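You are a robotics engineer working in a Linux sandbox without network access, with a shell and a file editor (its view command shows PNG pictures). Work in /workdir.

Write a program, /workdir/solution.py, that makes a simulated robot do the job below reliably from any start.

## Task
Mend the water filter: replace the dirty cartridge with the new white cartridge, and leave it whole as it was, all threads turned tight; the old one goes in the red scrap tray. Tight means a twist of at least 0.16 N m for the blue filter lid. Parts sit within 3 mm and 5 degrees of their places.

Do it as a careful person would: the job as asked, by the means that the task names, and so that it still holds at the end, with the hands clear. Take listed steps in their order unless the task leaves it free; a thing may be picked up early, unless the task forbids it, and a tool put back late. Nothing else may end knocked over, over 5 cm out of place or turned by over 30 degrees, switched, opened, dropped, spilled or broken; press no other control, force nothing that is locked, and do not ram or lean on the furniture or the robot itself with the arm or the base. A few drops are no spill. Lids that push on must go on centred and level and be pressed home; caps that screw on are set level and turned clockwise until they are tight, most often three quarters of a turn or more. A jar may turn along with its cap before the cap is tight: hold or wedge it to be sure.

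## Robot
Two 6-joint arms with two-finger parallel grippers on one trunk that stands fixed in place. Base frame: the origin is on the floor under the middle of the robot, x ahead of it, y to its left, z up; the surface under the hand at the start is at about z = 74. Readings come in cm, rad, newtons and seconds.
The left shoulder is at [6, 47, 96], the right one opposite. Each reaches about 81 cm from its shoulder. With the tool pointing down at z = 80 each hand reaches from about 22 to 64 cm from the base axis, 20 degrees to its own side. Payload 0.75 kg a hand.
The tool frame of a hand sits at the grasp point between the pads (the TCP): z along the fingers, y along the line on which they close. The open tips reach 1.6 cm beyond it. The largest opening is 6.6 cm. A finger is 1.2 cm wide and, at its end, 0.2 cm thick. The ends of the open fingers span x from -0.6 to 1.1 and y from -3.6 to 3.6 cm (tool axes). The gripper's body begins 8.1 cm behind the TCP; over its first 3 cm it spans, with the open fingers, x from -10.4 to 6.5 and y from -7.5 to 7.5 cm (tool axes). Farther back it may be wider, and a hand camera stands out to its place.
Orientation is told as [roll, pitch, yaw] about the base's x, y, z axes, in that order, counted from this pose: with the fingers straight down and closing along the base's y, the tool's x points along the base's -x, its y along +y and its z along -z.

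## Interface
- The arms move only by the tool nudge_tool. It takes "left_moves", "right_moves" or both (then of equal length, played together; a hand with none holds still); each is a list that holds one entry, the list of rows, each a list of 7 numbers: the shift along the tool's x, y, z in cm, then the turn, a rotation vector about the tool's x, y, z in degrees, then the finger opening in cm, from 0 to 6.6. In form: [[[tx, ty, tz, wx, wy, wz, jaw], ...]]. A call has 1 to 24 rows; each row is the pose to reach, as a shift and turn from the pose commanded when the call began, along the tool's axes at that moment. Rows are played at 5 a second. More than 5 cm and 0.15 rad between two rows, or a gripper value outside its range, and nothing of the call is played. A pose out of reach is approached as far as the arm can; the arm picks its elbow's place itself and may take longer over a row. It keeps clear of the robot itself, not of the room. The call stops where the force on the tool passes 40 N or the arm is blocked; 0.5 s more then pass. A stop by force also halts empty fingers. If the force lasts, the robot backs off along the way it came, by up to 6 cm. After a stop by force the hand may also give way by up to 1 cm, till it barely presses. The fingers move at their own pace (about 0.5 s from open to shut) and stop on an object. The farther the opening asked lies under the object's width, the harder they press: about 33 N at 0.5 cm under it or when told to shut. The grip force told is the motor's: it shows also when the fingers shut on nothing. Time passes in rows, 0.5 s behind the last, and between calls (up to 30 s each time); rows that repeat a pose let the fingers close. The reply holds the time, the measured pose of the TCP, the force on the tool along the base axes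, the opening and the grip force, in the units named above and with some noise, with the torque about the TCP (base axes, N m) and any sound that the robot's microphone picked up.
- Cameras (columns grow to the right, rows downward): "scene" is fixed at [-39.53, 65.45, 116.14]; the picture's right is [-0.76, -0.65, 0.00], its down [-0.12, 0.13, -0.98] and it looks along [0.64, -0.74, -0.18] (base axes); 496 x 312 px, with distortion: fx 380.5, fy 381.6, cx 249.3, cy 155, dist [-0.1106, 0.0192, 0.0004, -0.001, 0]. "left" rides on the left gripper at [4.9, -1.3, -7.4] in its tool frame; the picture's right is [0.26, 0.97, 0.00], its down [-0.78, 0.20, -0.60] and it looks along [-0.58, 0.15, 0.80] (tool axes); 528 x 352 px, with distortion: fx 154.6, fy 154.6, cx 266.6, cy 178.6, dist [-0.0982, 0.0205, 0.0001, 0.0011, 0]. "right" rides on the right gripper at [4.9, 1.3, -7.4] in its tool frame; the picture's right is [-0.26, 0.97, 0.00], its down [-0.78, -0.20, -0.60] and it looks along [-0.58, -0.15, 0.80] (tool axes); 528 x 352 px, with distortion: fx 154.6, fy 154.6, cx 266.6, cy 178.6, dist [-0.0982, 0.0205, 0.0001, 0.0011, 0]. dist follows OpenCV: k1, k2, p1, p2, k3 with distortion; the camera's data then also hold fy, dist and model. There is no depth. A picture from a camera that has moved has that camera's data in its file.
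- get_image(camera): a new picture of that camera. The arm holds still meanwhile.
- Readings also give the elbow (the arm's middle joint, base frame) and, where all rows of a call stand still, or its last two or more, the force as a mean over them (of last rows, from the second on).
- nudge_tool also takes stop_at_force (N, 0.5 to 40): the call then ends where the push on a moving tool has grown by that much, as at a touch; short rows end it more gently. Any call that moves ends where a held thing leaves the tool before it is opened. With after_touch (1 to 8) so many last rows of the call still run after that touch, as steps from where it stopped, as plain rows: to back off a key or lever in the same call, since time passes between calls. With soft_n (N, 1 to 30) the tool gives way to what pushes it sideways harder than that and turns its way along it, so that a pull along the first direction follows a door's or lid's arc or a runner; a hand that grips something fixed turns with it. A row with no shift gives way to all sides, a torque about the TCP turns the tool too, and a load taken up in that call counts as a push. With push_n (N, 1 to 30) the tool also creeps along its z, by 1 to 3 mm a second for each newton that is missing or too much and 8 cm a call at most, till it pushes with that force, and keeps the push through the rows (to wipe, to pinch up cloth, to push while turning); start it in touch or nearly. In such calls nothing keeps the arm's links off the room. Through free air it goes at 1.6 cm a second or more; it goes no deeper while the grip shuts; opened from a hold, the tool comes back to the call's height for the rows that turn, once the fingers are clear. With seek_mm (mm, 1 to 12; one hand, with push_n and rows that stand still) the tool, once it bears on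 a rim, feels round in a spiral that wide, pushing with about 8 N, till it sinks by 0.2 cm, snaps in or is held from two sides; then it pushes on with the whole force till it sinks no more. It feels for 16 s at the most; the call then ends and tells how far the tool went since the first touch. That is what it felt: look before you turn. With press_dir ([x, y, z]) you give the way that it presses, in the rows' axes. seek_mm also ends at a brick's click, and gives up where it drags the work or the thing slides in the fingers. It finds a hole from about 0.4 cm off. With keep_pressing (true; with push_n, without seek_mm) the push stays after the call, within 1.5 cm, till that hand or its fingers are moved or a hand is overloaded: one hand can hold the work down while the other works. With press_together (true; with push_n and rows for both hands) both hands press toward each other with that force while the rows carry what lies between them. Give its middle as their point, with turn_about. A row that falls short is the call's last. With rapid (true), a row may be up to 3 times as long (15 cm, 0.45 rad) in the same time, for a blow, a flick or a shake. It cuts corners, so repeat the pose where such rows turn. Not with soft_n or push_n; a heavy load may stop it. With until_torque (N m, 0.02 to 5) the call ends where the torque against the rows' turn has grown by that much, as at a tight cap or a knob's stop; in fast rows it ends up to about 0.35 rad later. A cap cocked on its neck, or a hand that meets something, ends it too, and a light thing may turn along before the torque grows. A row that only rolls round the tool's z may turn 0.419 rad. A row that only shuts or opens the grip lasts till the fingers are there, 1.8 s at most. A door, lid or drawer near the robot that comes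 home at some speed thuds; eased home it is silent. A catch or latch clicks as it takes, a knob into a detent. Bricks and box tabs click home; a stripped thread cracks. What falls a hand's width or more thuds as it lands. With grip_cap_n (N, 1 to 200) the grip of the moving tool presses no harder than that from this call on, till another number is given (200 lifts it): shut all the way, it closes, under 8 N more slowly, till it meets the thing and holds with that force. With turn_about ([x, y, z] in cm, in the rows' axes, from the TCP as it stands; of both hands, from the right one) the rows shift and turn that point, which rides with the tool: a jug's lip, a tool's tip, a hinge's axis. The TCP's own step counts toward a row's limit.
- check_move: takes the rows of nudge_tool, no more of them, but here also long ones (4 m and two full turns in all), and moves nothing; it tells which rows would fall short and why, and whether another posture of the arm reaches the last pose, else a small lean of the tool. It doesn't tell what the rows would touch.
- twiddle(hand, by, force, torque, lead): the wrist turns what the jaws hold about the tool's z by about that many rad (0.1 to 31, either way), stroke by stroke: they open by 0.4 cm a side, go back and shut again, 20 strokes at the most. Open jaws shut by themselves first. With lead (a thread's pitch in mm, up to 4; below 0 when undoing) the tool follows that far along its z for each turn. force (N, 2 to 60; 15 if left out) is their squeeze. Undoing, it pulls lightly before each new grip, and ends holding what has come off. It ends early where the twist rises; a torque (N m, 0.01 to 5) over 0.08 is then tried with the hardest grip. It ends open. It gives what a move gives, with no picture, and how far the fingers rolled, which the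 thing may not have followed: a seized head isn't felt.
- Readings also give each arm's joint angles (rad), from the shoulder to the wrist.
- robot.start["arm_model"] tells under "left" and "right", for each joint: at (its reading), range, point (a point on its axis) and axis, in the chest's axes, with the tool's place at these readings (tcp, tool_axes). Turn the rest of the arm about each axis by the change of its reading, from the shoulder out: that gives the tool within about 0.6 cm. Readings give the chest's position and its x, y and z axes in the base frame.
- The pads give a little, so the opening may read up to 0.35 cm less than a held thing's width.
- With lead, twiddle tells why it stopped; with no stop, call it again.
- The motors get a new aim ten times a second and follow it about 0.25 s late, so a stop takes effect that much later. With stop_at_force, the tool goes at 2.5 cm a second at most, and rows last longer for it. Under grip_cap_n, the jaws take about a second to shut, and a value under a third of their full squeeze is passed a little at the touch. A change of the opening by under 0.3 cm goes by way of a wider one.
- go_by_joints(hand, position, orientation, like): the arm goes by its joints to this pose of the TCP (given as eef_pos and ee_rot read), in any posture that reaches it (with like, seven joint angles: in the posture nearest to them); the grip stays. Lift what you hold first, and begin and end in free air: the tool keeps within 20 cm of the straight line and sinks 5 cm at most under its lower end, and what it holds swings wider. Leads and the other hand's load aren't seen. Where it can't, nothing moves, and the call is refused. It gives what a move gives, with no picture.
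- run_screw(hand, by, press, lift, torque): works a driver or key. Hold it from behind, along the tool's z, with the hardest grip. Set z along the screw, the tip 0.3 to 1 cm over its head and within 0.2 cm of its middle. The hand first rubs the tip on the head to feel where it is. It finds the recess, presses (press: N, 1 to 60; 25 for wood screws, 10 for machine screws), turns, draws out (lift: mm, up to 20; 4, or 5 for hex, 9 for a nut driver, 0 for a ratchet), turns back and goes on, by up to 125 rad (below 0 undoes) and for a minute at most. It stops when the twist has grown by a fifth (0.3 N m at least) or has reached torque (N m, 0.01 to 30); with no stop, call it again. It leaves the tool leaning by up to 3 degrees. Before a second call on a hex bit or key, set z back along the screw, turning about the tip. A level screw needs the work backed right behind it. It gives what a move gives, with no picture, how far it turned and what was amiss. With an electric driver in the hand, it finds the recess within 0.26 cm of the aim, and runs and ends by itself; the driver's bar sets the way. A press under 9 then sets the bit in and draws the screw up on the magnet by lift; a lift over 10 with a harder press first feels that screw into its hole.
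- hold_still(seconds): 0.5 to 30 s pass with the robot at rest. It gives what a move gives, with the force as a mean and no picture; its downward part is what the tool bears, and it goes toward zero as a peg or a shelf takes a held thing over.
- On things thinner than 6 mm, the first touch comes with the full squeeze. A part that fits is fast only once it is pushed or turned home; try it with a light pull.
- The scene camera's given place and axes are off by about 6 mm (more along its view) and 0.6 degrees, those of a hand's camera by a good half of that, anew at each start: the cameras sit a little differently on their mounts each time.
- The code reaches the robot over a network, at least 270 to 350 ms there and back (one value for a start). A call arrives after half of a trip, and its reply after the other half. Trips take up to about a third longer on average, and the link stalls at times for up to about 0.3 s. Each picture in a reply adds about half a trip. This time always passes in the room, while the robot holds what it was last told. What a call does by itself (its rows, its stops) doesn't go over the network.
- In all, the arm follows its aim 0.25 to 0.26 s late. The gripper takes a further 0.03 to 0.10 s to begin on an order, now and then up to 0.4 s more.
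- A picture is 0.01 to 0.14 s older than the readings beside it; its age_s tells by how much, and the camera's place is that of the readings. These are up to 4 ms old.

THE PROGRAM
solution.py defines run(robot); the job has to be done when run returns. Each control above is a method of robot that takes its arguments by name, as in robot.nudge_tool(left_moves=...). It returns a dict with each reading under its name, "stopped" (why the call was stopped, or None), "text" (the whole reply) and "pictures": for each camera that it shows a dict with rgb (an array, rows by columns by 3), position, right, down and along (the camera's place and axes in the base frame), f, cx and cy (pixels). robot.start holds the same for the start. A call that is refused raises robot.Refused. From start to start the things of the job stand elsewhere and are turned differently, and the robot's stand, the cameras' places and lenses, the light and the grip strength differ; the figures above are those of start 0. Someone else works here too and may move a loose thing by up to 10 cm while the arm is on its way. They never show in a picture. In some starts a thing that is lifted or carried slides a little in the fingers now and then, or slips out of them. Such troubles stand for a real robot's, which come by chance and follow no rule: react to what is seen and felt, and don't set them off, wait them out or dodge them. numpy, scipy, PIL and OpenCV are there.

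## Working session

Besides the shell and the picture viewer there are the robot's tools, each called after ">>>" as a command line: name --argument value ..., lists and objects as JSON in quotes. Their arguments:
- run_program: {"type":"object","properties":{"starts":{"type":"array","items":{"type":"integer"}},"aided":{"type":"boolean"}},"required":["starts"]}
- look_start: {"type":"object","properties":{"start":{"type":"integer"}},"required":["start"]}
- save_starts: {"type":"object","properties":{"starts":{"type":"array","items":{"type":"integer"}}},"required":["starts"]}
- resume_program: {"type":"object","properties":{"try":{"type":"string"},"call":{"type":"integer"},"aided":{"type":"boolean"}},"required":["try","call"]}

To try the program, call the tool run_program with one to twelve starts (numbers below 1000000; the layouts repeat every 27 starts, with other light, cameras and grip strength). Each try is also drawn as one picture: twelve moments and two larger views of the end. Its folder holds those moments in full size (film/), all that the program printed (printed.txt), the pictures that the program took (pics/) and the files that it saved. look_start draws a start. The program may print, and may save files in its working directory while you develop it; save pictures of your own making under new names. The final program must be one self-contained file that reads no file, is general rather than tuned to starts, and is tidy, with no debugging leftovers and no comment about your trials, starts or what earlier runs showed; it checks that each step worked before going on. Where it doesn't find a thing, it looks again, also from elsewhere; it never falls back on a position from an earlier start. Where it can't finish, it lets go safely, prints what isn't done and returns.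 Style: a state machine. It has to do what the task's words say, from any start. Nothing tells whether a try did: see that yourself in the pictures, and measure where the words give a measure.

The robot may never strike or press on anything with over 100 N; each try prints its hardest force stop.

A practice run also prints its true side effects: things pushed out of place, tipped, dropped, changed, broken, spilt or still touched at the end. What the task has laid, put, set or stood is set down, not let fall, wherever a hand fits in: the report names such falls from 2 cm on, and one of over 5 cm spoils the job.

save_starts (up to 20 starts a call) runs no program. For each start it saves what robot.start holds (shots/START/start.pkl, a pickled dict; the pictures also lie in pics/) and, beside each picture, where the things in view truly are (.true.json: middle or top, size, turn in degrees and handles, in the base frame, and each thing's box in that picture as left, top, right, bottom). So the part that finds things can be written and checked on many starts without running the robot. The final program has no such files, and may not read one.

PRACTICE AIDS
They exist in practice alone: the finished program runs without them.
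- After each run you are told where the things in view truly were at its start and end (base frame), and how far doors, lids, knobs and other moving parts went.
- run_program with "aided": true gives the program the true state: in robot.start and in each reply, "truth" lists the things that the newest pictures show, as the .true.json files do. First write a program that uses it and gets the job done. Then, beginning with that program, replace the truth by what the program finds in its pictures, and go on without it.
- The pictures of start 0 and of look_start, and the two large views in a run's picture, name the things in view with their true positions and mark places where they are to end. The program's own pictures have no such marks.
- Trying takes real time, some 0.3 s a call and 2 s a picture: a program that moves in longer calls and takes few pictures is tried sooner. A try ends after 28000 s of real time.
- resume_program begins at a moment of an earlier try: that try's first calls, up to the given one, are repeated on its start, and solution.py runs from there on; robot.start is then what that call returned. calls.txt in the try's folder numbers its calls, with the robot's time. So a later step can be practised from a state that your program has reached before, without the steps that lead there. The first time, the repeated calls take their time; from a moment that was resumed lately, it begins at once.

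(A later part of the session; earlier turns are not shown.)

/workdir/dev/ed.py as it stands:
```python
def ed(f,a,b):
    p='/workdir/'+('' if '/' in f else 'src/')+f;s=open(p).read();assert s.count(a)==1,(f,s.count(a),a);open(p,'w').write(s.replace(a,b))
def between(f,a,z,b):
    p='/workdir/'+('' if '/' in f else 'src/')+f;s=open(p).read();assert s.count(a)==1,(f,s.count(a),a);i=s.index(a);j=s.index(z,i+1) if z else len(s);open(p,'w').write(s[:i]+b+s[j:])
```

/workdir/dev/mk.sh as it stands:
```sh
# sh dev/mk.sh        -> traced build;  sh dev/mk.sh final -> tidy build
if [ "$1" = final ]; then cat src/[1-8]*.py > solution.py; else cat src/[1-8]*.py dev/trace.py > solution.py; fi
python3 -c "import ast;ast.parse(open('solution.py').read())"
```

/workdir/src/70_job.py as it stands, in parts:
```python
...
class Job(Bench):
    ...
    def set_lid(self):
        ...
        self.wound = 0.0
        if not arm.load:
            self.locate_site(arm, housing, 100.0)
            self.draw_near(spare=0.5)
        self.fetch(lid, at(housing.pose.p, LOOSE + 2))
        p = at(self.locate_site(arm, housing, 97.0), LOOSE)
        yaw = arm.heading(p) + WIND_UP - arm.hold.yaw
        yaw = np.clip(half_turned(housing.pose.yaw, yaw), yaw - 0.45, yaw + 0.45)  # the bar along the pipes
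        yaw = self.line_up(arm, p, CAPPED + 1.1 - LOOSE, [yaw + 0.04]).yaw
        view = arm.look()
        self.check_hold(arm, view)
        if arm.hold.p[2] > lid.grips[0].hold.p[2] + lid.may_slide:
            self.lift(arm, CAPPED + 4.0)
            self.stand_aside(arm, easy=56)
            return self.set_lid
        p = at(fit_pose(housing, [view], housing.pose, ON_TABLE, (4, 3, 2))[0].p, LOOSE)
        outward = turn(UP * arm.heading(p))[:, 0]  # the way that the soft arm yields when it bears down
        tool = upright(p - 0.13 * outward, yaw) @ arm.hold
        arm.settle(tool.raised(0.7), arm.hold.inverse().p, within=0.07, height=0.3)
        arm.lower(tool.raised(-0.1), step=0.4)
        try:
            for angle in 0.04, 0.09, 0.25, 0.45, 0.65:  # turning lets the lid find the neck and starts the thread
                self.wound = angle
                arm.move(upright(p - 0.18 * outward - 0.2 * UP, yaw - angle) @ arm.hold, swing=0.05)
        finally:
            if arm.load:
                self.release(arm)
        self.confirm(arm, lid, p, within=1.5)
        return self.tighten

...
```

>>> run_program --starts '[102,68,91,63]' --aided true

```text
start 102: the program ran to its end; ended at 2122 s after 1180 calls; force stops 0; side effects: none; picture: runs/038_start102/film.png
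truly, at the start (base frame, cm): water filter housing middle [52.2, -11.5, 80.5], turned -118.0 degrees; white cartridge middle [45.5, 3.6, 80.1], turned 14.0 degrees; blue filter lid middle [52.2, -11.5, 89.7], turned -118.0 degrees; dirty cartridge middle [52.2, -11.5, 83.7], turned -118.0 degrees; scrap tray top [44.0, -32.0, 74.4], turned -90.0 degrees; cap holder middle [35.0, 2.0, 75.1], turned -90.0 degrees; brown pizza box lid flap middle [45.5, 26.2, 74.1], turned to 0.0 degrees (shut 90.0, open 0.0); red scrap tray middle [44.0, -32.0, 75.5], turned -90.0 degrees
truly, at the end (base frame, cm): water filter housing middle [52.3, -10.5, 80.5], turned -133.0 degrees; white cartridge middle [45.5, 3.6, 80.1], turned 14.0 degrees; blue filter lid middle [52.3, -10.5, 89.7], turned -146.0 degrees; dirty cartridge middle [52.3, -10.6, 83.7], turned -134.0 degrees; scrap tray top [44.0, -32.0, 74.4], turned -90.0 degrees; brown pizza box right lid wing middle [34.2, 37.7, 74.1], turned to 0.0 degrees (shut 90.0, open 0.0); red scrap tray middle [44.0, -32.0, 75.5], turned -90.0 degrees; brown pizza box lid middle [45.5, 38.1, 74.1], turned to 0.0 degrees (shut 90.0, open 0.0); brown pizza box back wall middle [45.5, 50.4, 74.1], turned to -0.0 degrees (shut 90.0, open 0.0); brown pizza box lid flap middle [45.5, 26.2, 74.1], turned to 0.0 degrees (shut 90.0, open 0.0); brown pizza box left lid wing middle [56.8, 37.7, 74.1], turned to 0.0 degrees (shut 90.0, open 0.0); brown pizza box middle [45.5, 63.2, 74.1], turned -180.0 degrees
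truly, parts that move: brown pizza box lid flap turns from 90 (shut) to 0 (open) degrees: 0 at the start, 0 to 0 on the way, 0 at the end; brown pizza box right lid wing turns from 90 (shut) to 0 (open) degrees: 0 at the start, 0 to 0 on the way, 0 at the end; brown pizza box lid turns from 90 (shut) to 0 (open) degrees: 0 at the start, 0 to 0 on the way, 0 at the end; brown pizza box left lid wing turns from 90 (shut) to 0 (open) degrees: 0 at the start, 0 to 0 on the way, 0 at the end; brown pizza box left back ear turns from 90 (shut) to 0 (open) degrees: 0 at the start, 0 to 0 on the way, 0 at the end; brown pizza box back wall turns from 90 (shut) to 0 (open) degrees: -0 at the start, -0 to -0 on the way, -0 at the end; brown pizza box right back ear turns from 90 (shut) to 0 (open) degrees: 0 at the start, 0 to 0 on the way, 0 at the end; brown pizza box right side turns from 90 (shut) to 0 (open) degrees: 0 at the start, 0 to 0 on the way, 0 at the end
  the lid bears a twist of 0.38 N m
  loop 0 bar -6 z 89.7
  the lid bears a twist of 0.40 N m
  loop 1 bar -13 z 89.7
  the lid bears a twist of 0.61 N m
  loop 2 bar 3 z 89.7
  the lid bears a twist of 0.61 N m
  loop 3 bar 1 z 89.7
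  the lid bears a twist of 0.62 N m
  loop 4 bar -13 z 89.7

start 68: the program ran to its end; ended at 2173 s after 1144 calls; force stops 0; side effects: none; picture: runs/038_start68/film.png
truly, at the start (base frame, cm): water filter housing middle [52.6, -13.4, 80.5], turned -121.0 degrees; white cartridge middle [57.2, 8.4, 80.1], turned -115.0 degrees; blue filter lid middle [52.6, -13.4, 89.7], turned -121.0 degrees; dirty cartridge middle [52.6, -13.4, 83.7], turned -121.0 degrees; scrap tray top [49.0, -32.0, 74.4], turned -90.0 degrees; cap holder middle [40.0, 2.0, 75.1], turned -90.0 degrees; brown pizza box lid flap middle [50.5, 26.2, 74.1], turned to 0.0 degrees (shut 90.0, open 0.0); red scrap tray middle [49.0, -32.0, 75.5], turned -90.0 degrees; brown pizza box right lid wing middle [39.2, 37.7, 74.1], turned to 0.0 degrees (shut 90.0, open 0.0); brown pizza box lid middle [50.5, 38.1, 74.1], turned to 0.0 degrees (shut 90.0, open 0.0)
truly, at the end (base frame, cm): water filter housing middle [51.6, -12.4, 80.5], turned -124.0 degrees; white cartridge middle [57.2, 8.4, 80.1], turned -115.0 degrees; blue filter lid middle [51.6, -12.4, 89.7], turned -177.0 degrees; dirty cartridge middle [51.7, -12.3, 83.7], turned -123.0 degrees; scrap tray top [49.0, -32.0, 74.4], turned -90.0 degrees; brown pizza box right lid wing middle [39.2, 37.7, 74.1], turned to 0.0 degrees (shut 90.0, open 0.0); red scrap tray middle [49.0, -32.0, 75.5], turned -90.0 degrees; brown pizza box right back ear middle [38.2, 50.4, 74.1], turned to 0.0 degrees (shut 90.0, open 0.0); brown pizza box lid middle [50.5, 38.1, 74.1], turned to 0.0 degrees (shut 90.0, open 0.0); brown pizza box lid flap middle [50.5, 26.2, 74.1], turned to 0.0 degrees (shut 90.0, open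 0.0); brown pizza box back wall middle [50.5, 50.4, 74.1], turned to -0.0 degrees (shut 90.0, open 0.0); brown pizza box right side middle [38.2, 63.2, 74.1], turned to 0.0 degrees (shut 90.0, open 0.0); brown pizza box left lid wing middle [61.8, 37.7, 74.1], turned to 0.0 degrees (shut 90.0, open 0.0); brown pizza box middle [50.5, 63.2, 74.1], turned -180.0 degrees; brown pizza box left back ear middle [62.8, 50.4, 74.1], turned to 0.0 degrees (shut 90.0, open 0.0)
truly, parts that move: brown pizza box lid flap turns from 90 (shut) to 0 (open) degrees: 0 at the start, 0 to 0 on the way, 0 at the end; brown pizza box right lid wing turns from 90 (shut) to 0 (open) degrees: 0 at the start, 0 to 0 on the way, 0 at the end; brown pizza box lid turns from 90 (shut) to 0 (open) degrees: 0 at the start, 0 to 0 on the way, 0 at the end; brown pizza box left lid wing turns from 90 (shut) to 0 (open) degrees: 0 at the start, 0 to 0 on the way, 0 at the end; brown pizza box back wall turns from 90 (shut) to 0 (open) degrees: -0 at the start, -0 to -0 on the way, -0 at the end; brown pizza box right back ear turns from 90 (shut) to 0 (open) degrees: 0 at the start, 0 to 0 on the way, 0 at the end; brown pizza box left back ear turns from 90 (shut) to 0 (open) degrees: 0 at the start, 0 to 0 on the way, 0 at the end; brown pizza box right side turns from 90 (shut) to 0 (open) degrees: 0 at the start, 0 to 0 on the way, 0 at the end
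  the lid bears a twist of 0.56 N m
  loop 0 bar 1 z 89.7
  the right arm was stopped: stopped in row 1 (right hand): the held thing left the tool; the commanded pose is now the measured one
  the lid bears a twist of 0.47 N m
  loop 1 bar 0 z 89.7
  the lid bears a twist of 0.38 N m
  loop 2 bar 3 z 89.7
  the lid bears a twist of 0.60 N m
  loop 3 bar -1 z 89.7
  the lid bears a twist of 0.43 N m
  loop 4 bar -54 z 89.7

start 91: the program ran to its end; ended at 1975 s after 1048 calls; force stops 0; side effects: none; picture: runs/038_start91/film.png
truly, at the start (base frame, cm): water filter housing middle [49.7, -13.3, 80.5], turned -88.0 degrees; white cartridge middle [41.1, 9.0, 80.1], turned -174.0 degrees; blue filter lid middle [49.7, -13.3, 89.7], turned -88.0 degrees; dirty cartridge middle [49.7, -13.3, 83.7], turned -88.0 degrees; scrap tray top [44.0, -32.0, 74.4], turned -90.0 degrees; cap holder middle [35.0, 2.0, 75.1], turned -90.0 degrees; brown pizza box lid flap middle [45.5, 26.2, 74.1], turned to 0.0 degrees (shut 90.0, open 0.0); red scrap tray middle [44.0, -32.0, 75.5], turned -90.0 degrees
truly, at the end (base frame, cm): water filter housing middle [51.1, -13.2, 80.5], turned -84.0 degrees; white cartridge middle [41.1, 9.0, 80.1], turned -174.0 degrees; blue filter lid middle [51.1, -13.2, 89.7], turned -91.0 degrees; dirty cartridge middle [51.0, -13.1, 83.7], turned -84.0 degrees; scrap tray top [44.0, -32.0, 74.4], turned -90.0 degrees; brown pizza box right lid wing middle [34.2, 37.7, 74.1], turned to 0.0 degrees (shut 90.0, open 0.0); red scrap tray middle [44.0, -32.0, 75.5], turned -90.0 degrees; brown pizza box lid middle [45.5, 38.1, 74.1], turned to 0.0 degrees (shut 90.0, open 0.0); brown pizza box right back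 ear middle [33.2, 50.4, 74.1], turned to 0.0 degrees (shut 90.0, open 0.0); brown pizza box back wall middle [45.5, 50.4, 74.1], turned to -0.0 degrees (shut 90.0, open 0.0); brown pizza box lid flap middle [45.5, 26.2, 74.1], turned to 0.0 degrees (shut 90.0, open 0.0); brown pizza box left lid wing middle [56.8, 37.7, 74.1], turned to 0.0 degrees (shut 90.0, open 0.0); brown pizza box right side middle [33.2, 63.2, 74.1], turned to 0.0 degrees (shut 90.0, open 0.0); brown pizza box left back ear middle [57.8, 50.4, 74.1], turned to 0.0 degrees (shut 90.0, open 0.0); brown pizza box middle [45.5, 63.2, 74.1], turned -180.0 degrees
truly, parts that move: brown pizza box lid flap turns from 90 (shut) to 0 (open) degrees: 0 at the start, 0 to 0 on the way, 0 at the end; brown pizza box right lid wing turns from 90 (shut) to 0 (open) degrees: 0 at the start, 0 to 0 on the way, 0 at the end; brown pizza box lid turns from 90 (shut) to 0 (open) degrees: 0 at the start, 0 to 0 on the way, 0 at the end; brown pizza box left lid wing turns from 90 (shut) to 0 (open) degrees: 0 at the start, 0 to 0 on the way, 0 at the end; brown pizza box back wall turns from 90 (shut) to 0 (open) degrees: -0 at the start, -0 to -0 on the way, -0 at the end; brown pizza box left back ear turns from 90 (shut) to 0 (open) degrees: 0 at the start, 0 to 0 on the way, 0 at the end; brown pizza box right back ear turns from 90 (shut) to 0 (open) degrees: 0 at the start, 0 to 0 on the way, 0 at the end; brown pizza box right side turns from 90 (shut) to 0 (open) degrees: 0 at the start, 0 to 0 on the way, 0 at the end
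  the lid bears a twist of 0.38 N m
  loop 0 bar 7 z 89.7
  the lid bears a twist of 0.45 N m
  loop 1 bar 3 z 89.7
  the lid bears a twist of 0.60 N m
  loop 2 bar 4 z 89.7
  the lid bears a twist of 0.42 N m
  loop 3 bar 4 z 89.7
  the lid bears a twist of 0.46 N m
  loop 4 bar -8 z 89.7

start 63: the program ran to its end; ended at 1873 s after 995 calls; force stops 0; side effects: none; picture: runs/038_start63/film.png
truly, at the start (base frame, cm): water filter housing middle [37.7, -18.8, 80.5], turned -72.0 degrees; white cartridge middle [54.2, 13.6, 80.1], turned -83.0 degrees; blue filter lid middle [37.7, -18.8, 89.7], turned -72.0 degrees; dirty cartridge middle [37.7, -18.8, 83.7], turned -72.0 degrees; scrap tray top [44.0, -37.0, 74.4], turned -90.0 degrees; cap holder middle [35.0, -3.0, 75.1], turned -90.0 degrees; red scrap tray middle [44.0, -37.0, 75.5], turned -90.0 degrees; brown pizza box lid flap middle [45.5, 21.2, 74.1], turned to 0.0 degrees (shut 90.0, open 0.0); brown pizza box right lid wing middle [34.2, 32.7, 74.1], turned to 0.0 degrees (shut 90.0, open 0.0)
truly, at the end (base frame, cm): water filter housing middle [37.8, -18.2, 80.5], turned -73.0 degrees; white cartridge middle [54.2, 13.6, 80.1], turned -83.0 degrees; blue filter lid middle [37.8, -18.2, 89.7], turned -114.0 degrees; dirty cartridge middle [37.9, -18.2, 83.7], turned -74.0 degrees; scrap tray top [44.0, -37.0, 74.4], turned -90.0 degrees; brown pizza box right lid wing middle [34.2, 32.7, 74.1], turned to 0.0 degrees (shut 90.0, open 0.0); red scrap tray middle [44.0, -37.0, 75.5], turned -90.0 degrees; brown pizza box right back ear middle [33.2, 45.4, 74.1], turned to 0.0 degrees (shut 90.0, open 0.0); brown pizza box lid middle [45.5, 33.0, 74.1],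 turned to 0.0 degrees (shut 90.0, open 0.0); brown pizza box back wall middle [45.5, 45.3, 74.1], turned to -0.0 degrees (shut 90.0, open 0.0); brown pizza box lid flap middle [45.5, 21.2, 74.1], turned to 0.0 degrees (shut 90.0, open 0.0); brown pizza box middle [45.5, 58.2, 74.1], turned 180.0 degrees; brown pizza box left lid wing middle [56.8, 32.7, 74.1], turned to 0.0 degrees (shut 90.0, open 0.0); brown pizza box left back ear middle [57.8, 45.4, 74.1], turned to 0.0 degrees (shut 90.0, open 0.0); brown pizza box left side middle [57.8, 58.2, 74.1], turned to 0.0 degrees (shut 90.0, open 0.0)
truly, parts that move: brown pizza box lid flap turns from 90 (shut) to 0 (open) degrees: 0 at the start, 0 to 0 on the way, 0 at the end; brown pizza box right lid wing turns from 90 (shut) to 0 (open) degrees: 0 at the start, 0 to 0 on the way, 0 at the end; brown pizza box lid turns from 90 (shut) to 0 (open) degrees: 0 at the start, 0 to 0 on the way, 0 at the end; brown pizza box left lid wing turns from 90 (shut) to 0 (open) degrees: 0 at the start, 0 to 0 on the way, 0 at the end; brown pizza box back wall turns from 90 (shut) to 0 (open) degrees: -0 at the start, -0 to -0 on the way, -0 at the end; brown pizza box right back ear turns from 90 (shut) to 0 (open) degrees: 0 at the start, 0 to 0 on the way, 0 at the end; brown pizza box left back ear turns from 90 (shut) to 0 (open) degrees: 0 at the start, 0 to 0 on the way, 0 at the end; brown pizza box left side turns from 90 (shut) to 0 (open) degrees: 0 at the start, 0 to 0 on the way, 0 at the end
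  the lid bears a twist of 0.46 N m
  loop 0 bar -179 z 89.7
  the lid bears a twist of 0.37 N m
  loop 1 bar 168 z 89.7
  the lid bears a twist of 0.45 N m
  loop 2 bar -177 z 89.7
  the lid bears a twist of 0.62 N m
  loop 3 bar 169 z 89.7
  the lid bears a twist of 0.67 N m
  loop 4 bar -41 z 89.7
```

```bash
cd /workdir && grep -B8 -A12 "TEXT.*left the tool" runs/038_start68/dev.txt | cut -c1-185
```

```text
[417] seize n3 r [ 47.99 -14.    93.77] y-156 l0.2 Fz1 Tz-0.05 j1.10 hold [-0.15 -0.01  7.6 ] lid[48.1, -14.5, 90.1] y23.0 t0
[418] roll 180 r [ 47.94 -14.05  93.63] y25 l1.7 Fz16 Tz0.08 j1.10 lid[48.1, -14.5, 90.0] y-156.0 t0 hou[48.1, -14.5, 80.5] y-123.0 t0
[421] release n3 r [ 47.73 -14.16  96.14] y25 l0.6 Fz-4 Tz0.00 j6.58
[423] measure lid [ 47.92 -14.08  86.04] y-154 t0.1 | err [-0.18  0.42 -0.16] y-155.0 t0 [0.87, 0.87]
[426] seize n3 r [ 47.79 -14.05  93.65] y-155 l0.3 Fz1 Tz-0.04 j1.10 hold [0.01 0.06 7.59] lid[48.1, -14.5, 90.0] y-156.0 t0
[427] roll 180 r [ 48.06 -13.96  93.49] y26 l2.3 Fz11 Tz0.09 j1.10 lid[48.1, -14.5, 89.8] y25.0 t0 hou[48.1, -14.5, 80.5] y-123.0 t0
[430] release n3 r [ 47.81 -14.16  95.53] y26 l0.7 Fz0 Tz-0.02 j6.58
[432] measure lid [ 47.89 -14.11  85.87] y-155 t0.2 | err [-0.21  0.4  -0.13] y24.0 t0 [0.81, 0.8]
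[436] TEXT ['stopped in row 1 (right hand): the held thing left the tool; the commanded pose is now the measured one']
[436] #####   the right arm was stopped: stopped in row 1 (right hand): the held thing left the tool; the commanded pose is now the measured one
[436] ##### recover
[473] find housing [ 47.94 -14.12  74.  ] y57 t0.0 | err [-0.06  0.48 -0.  ] y-123.0 t0 [0.99]
[473] find cap holder [39.72  2.4  74.  ] y1 t0.0 | err [-0.28  0.4   0.05] y-90.0 t0 [0.99]
[473] find scrap tray [ 48.83 -31.46  74.  ] y90 t0.0 | err [-0.17  0.54 -0.  ] y-90.0 t0 [0.79]
[473] find lid [ 48.   -14.05  85.9 ] y25 t0.0 | err [ 0.    0.55 -0.1 ] y25.0 t0 [0.63, 0.63, 0.64]
[473] find fallen lid NOT FOUND [0.15, 0.17, 0.15]
[473] ##### tighten
[476] find housing [ 47.92 -14.03  74.  ] y57 t0.0 | err [-0.08  0.57 -0.  ] y-123.0 t0 [0.97]
[480] find lid [ 47.88 -14.04  86.02] y23 t0.0 | err [-0.12  0.56  0.02] y25.0 t0 [0.75]
[483] measure lid [ 47.81 -14.2   85.81] y-154 t0.1 | err [-0.2   0.4  -0.19] y25.0 t0 [0.72, 0.71]
[486] seize n3 r [ 47.75 -14.2   93.64] y-154 l0.2 Fz6 Tz0.03 j1.10 hold [-0.03  0.14  7.91] lid[48.0, -14.6, 89.8] y25.0 t0
```

```bash
cd /workdir && python3 - <<'E'
import sys; sys.path.insert(0,'dev')
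from ed import *
ed('70_job.py','''[yaw + 0.04]).yaw''','''[yaw]).yaw''')
ed('70_job.py','''0.04, 0.09, 0.25''','''0.03, 0.07, 0.25''')
E
sh dev/mk.sh final && awk 'length>120' solution.py; grep -n -i -E "truth|pickle|open\(|LOOP" solution.py; cp -r src old/src_039; cp solution.py old/solution_039.py; diff old/solution_035.py solution.py
```

```text
52a53,57
> def half_turned(angle, about):
>     """The angle, brought nearest to `about` by half turns."""
>     return about + wrap(angle - about, np.pi)
> 
> 
698a704
>     handy = None           # the yaw in its frame at which it is best taken; None if any will do
1009a1016,1017
>         p = thing.pose.p
>         handy = [] if thing.handy is None else [half_turned(thing.pose.yaw + thing.handy, arm.heading(p))]
1011c1019,1020
<             pose = self.stance(arm, thing.pose.p, option.hold, thing.grip_yaws())
---
>             pose = (self.stance(arm, p, option.hold, handy, least=1.8)
>                     or self.stance(arm, p, option.hold, thing.grip_yaws()))
1183c1192,1193
< THREAD = 3 * 2 * np.pi  # from tight to free
---
> THREAD = 3 * 2 * np.pi    # from tight to free: whole turns, so the lid ends facing as it was set on
> WIND_UP = 0.4             # how far the hand is turned back when it sets the lid on
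1286c1296
<             return upright(at(lid.pose(UP * 6.5), lid.pose.p[2]), about + wrap(lid.pose.yaw - about, np.pi))
---
>             return upright(at(lid.pose(UP * 6.5), lid.pose.p[2]), half_turned(lid.pose.yaw, about))
1312a1323
>         self.lid.handy = arm.heading(before.p) + WIND_UP - before.yaw
1366c1377,1379
<         yaw = self.line_up(arm, p, CAPPED + 1.1 - LOOSE, [arm.heading(p) - arm.hold.yaw + 0.4]).yaw
---
>         yaw = arm.heading(p) + WIND_UP - arm.hold.yaw
>         yaw = np.clip(half_turned(housing.pose.yaw, yaw), yaw - 0.45, yaw + 0.45)  # the bar along the pipes
>         yaw = self.line_up(arm, p, CAPPED + 1.1 - LOOSE, [yaw]).yaw
1379c1392
<             for angle in 0.2, 0.4, 0.6:  # turning lets the lid find the neck and starts the thread
---
>             for angle in 0.03, 0.07, 0.25, 0.45, 0.65:  # turning lets the lid find the neck and starts the thread
```

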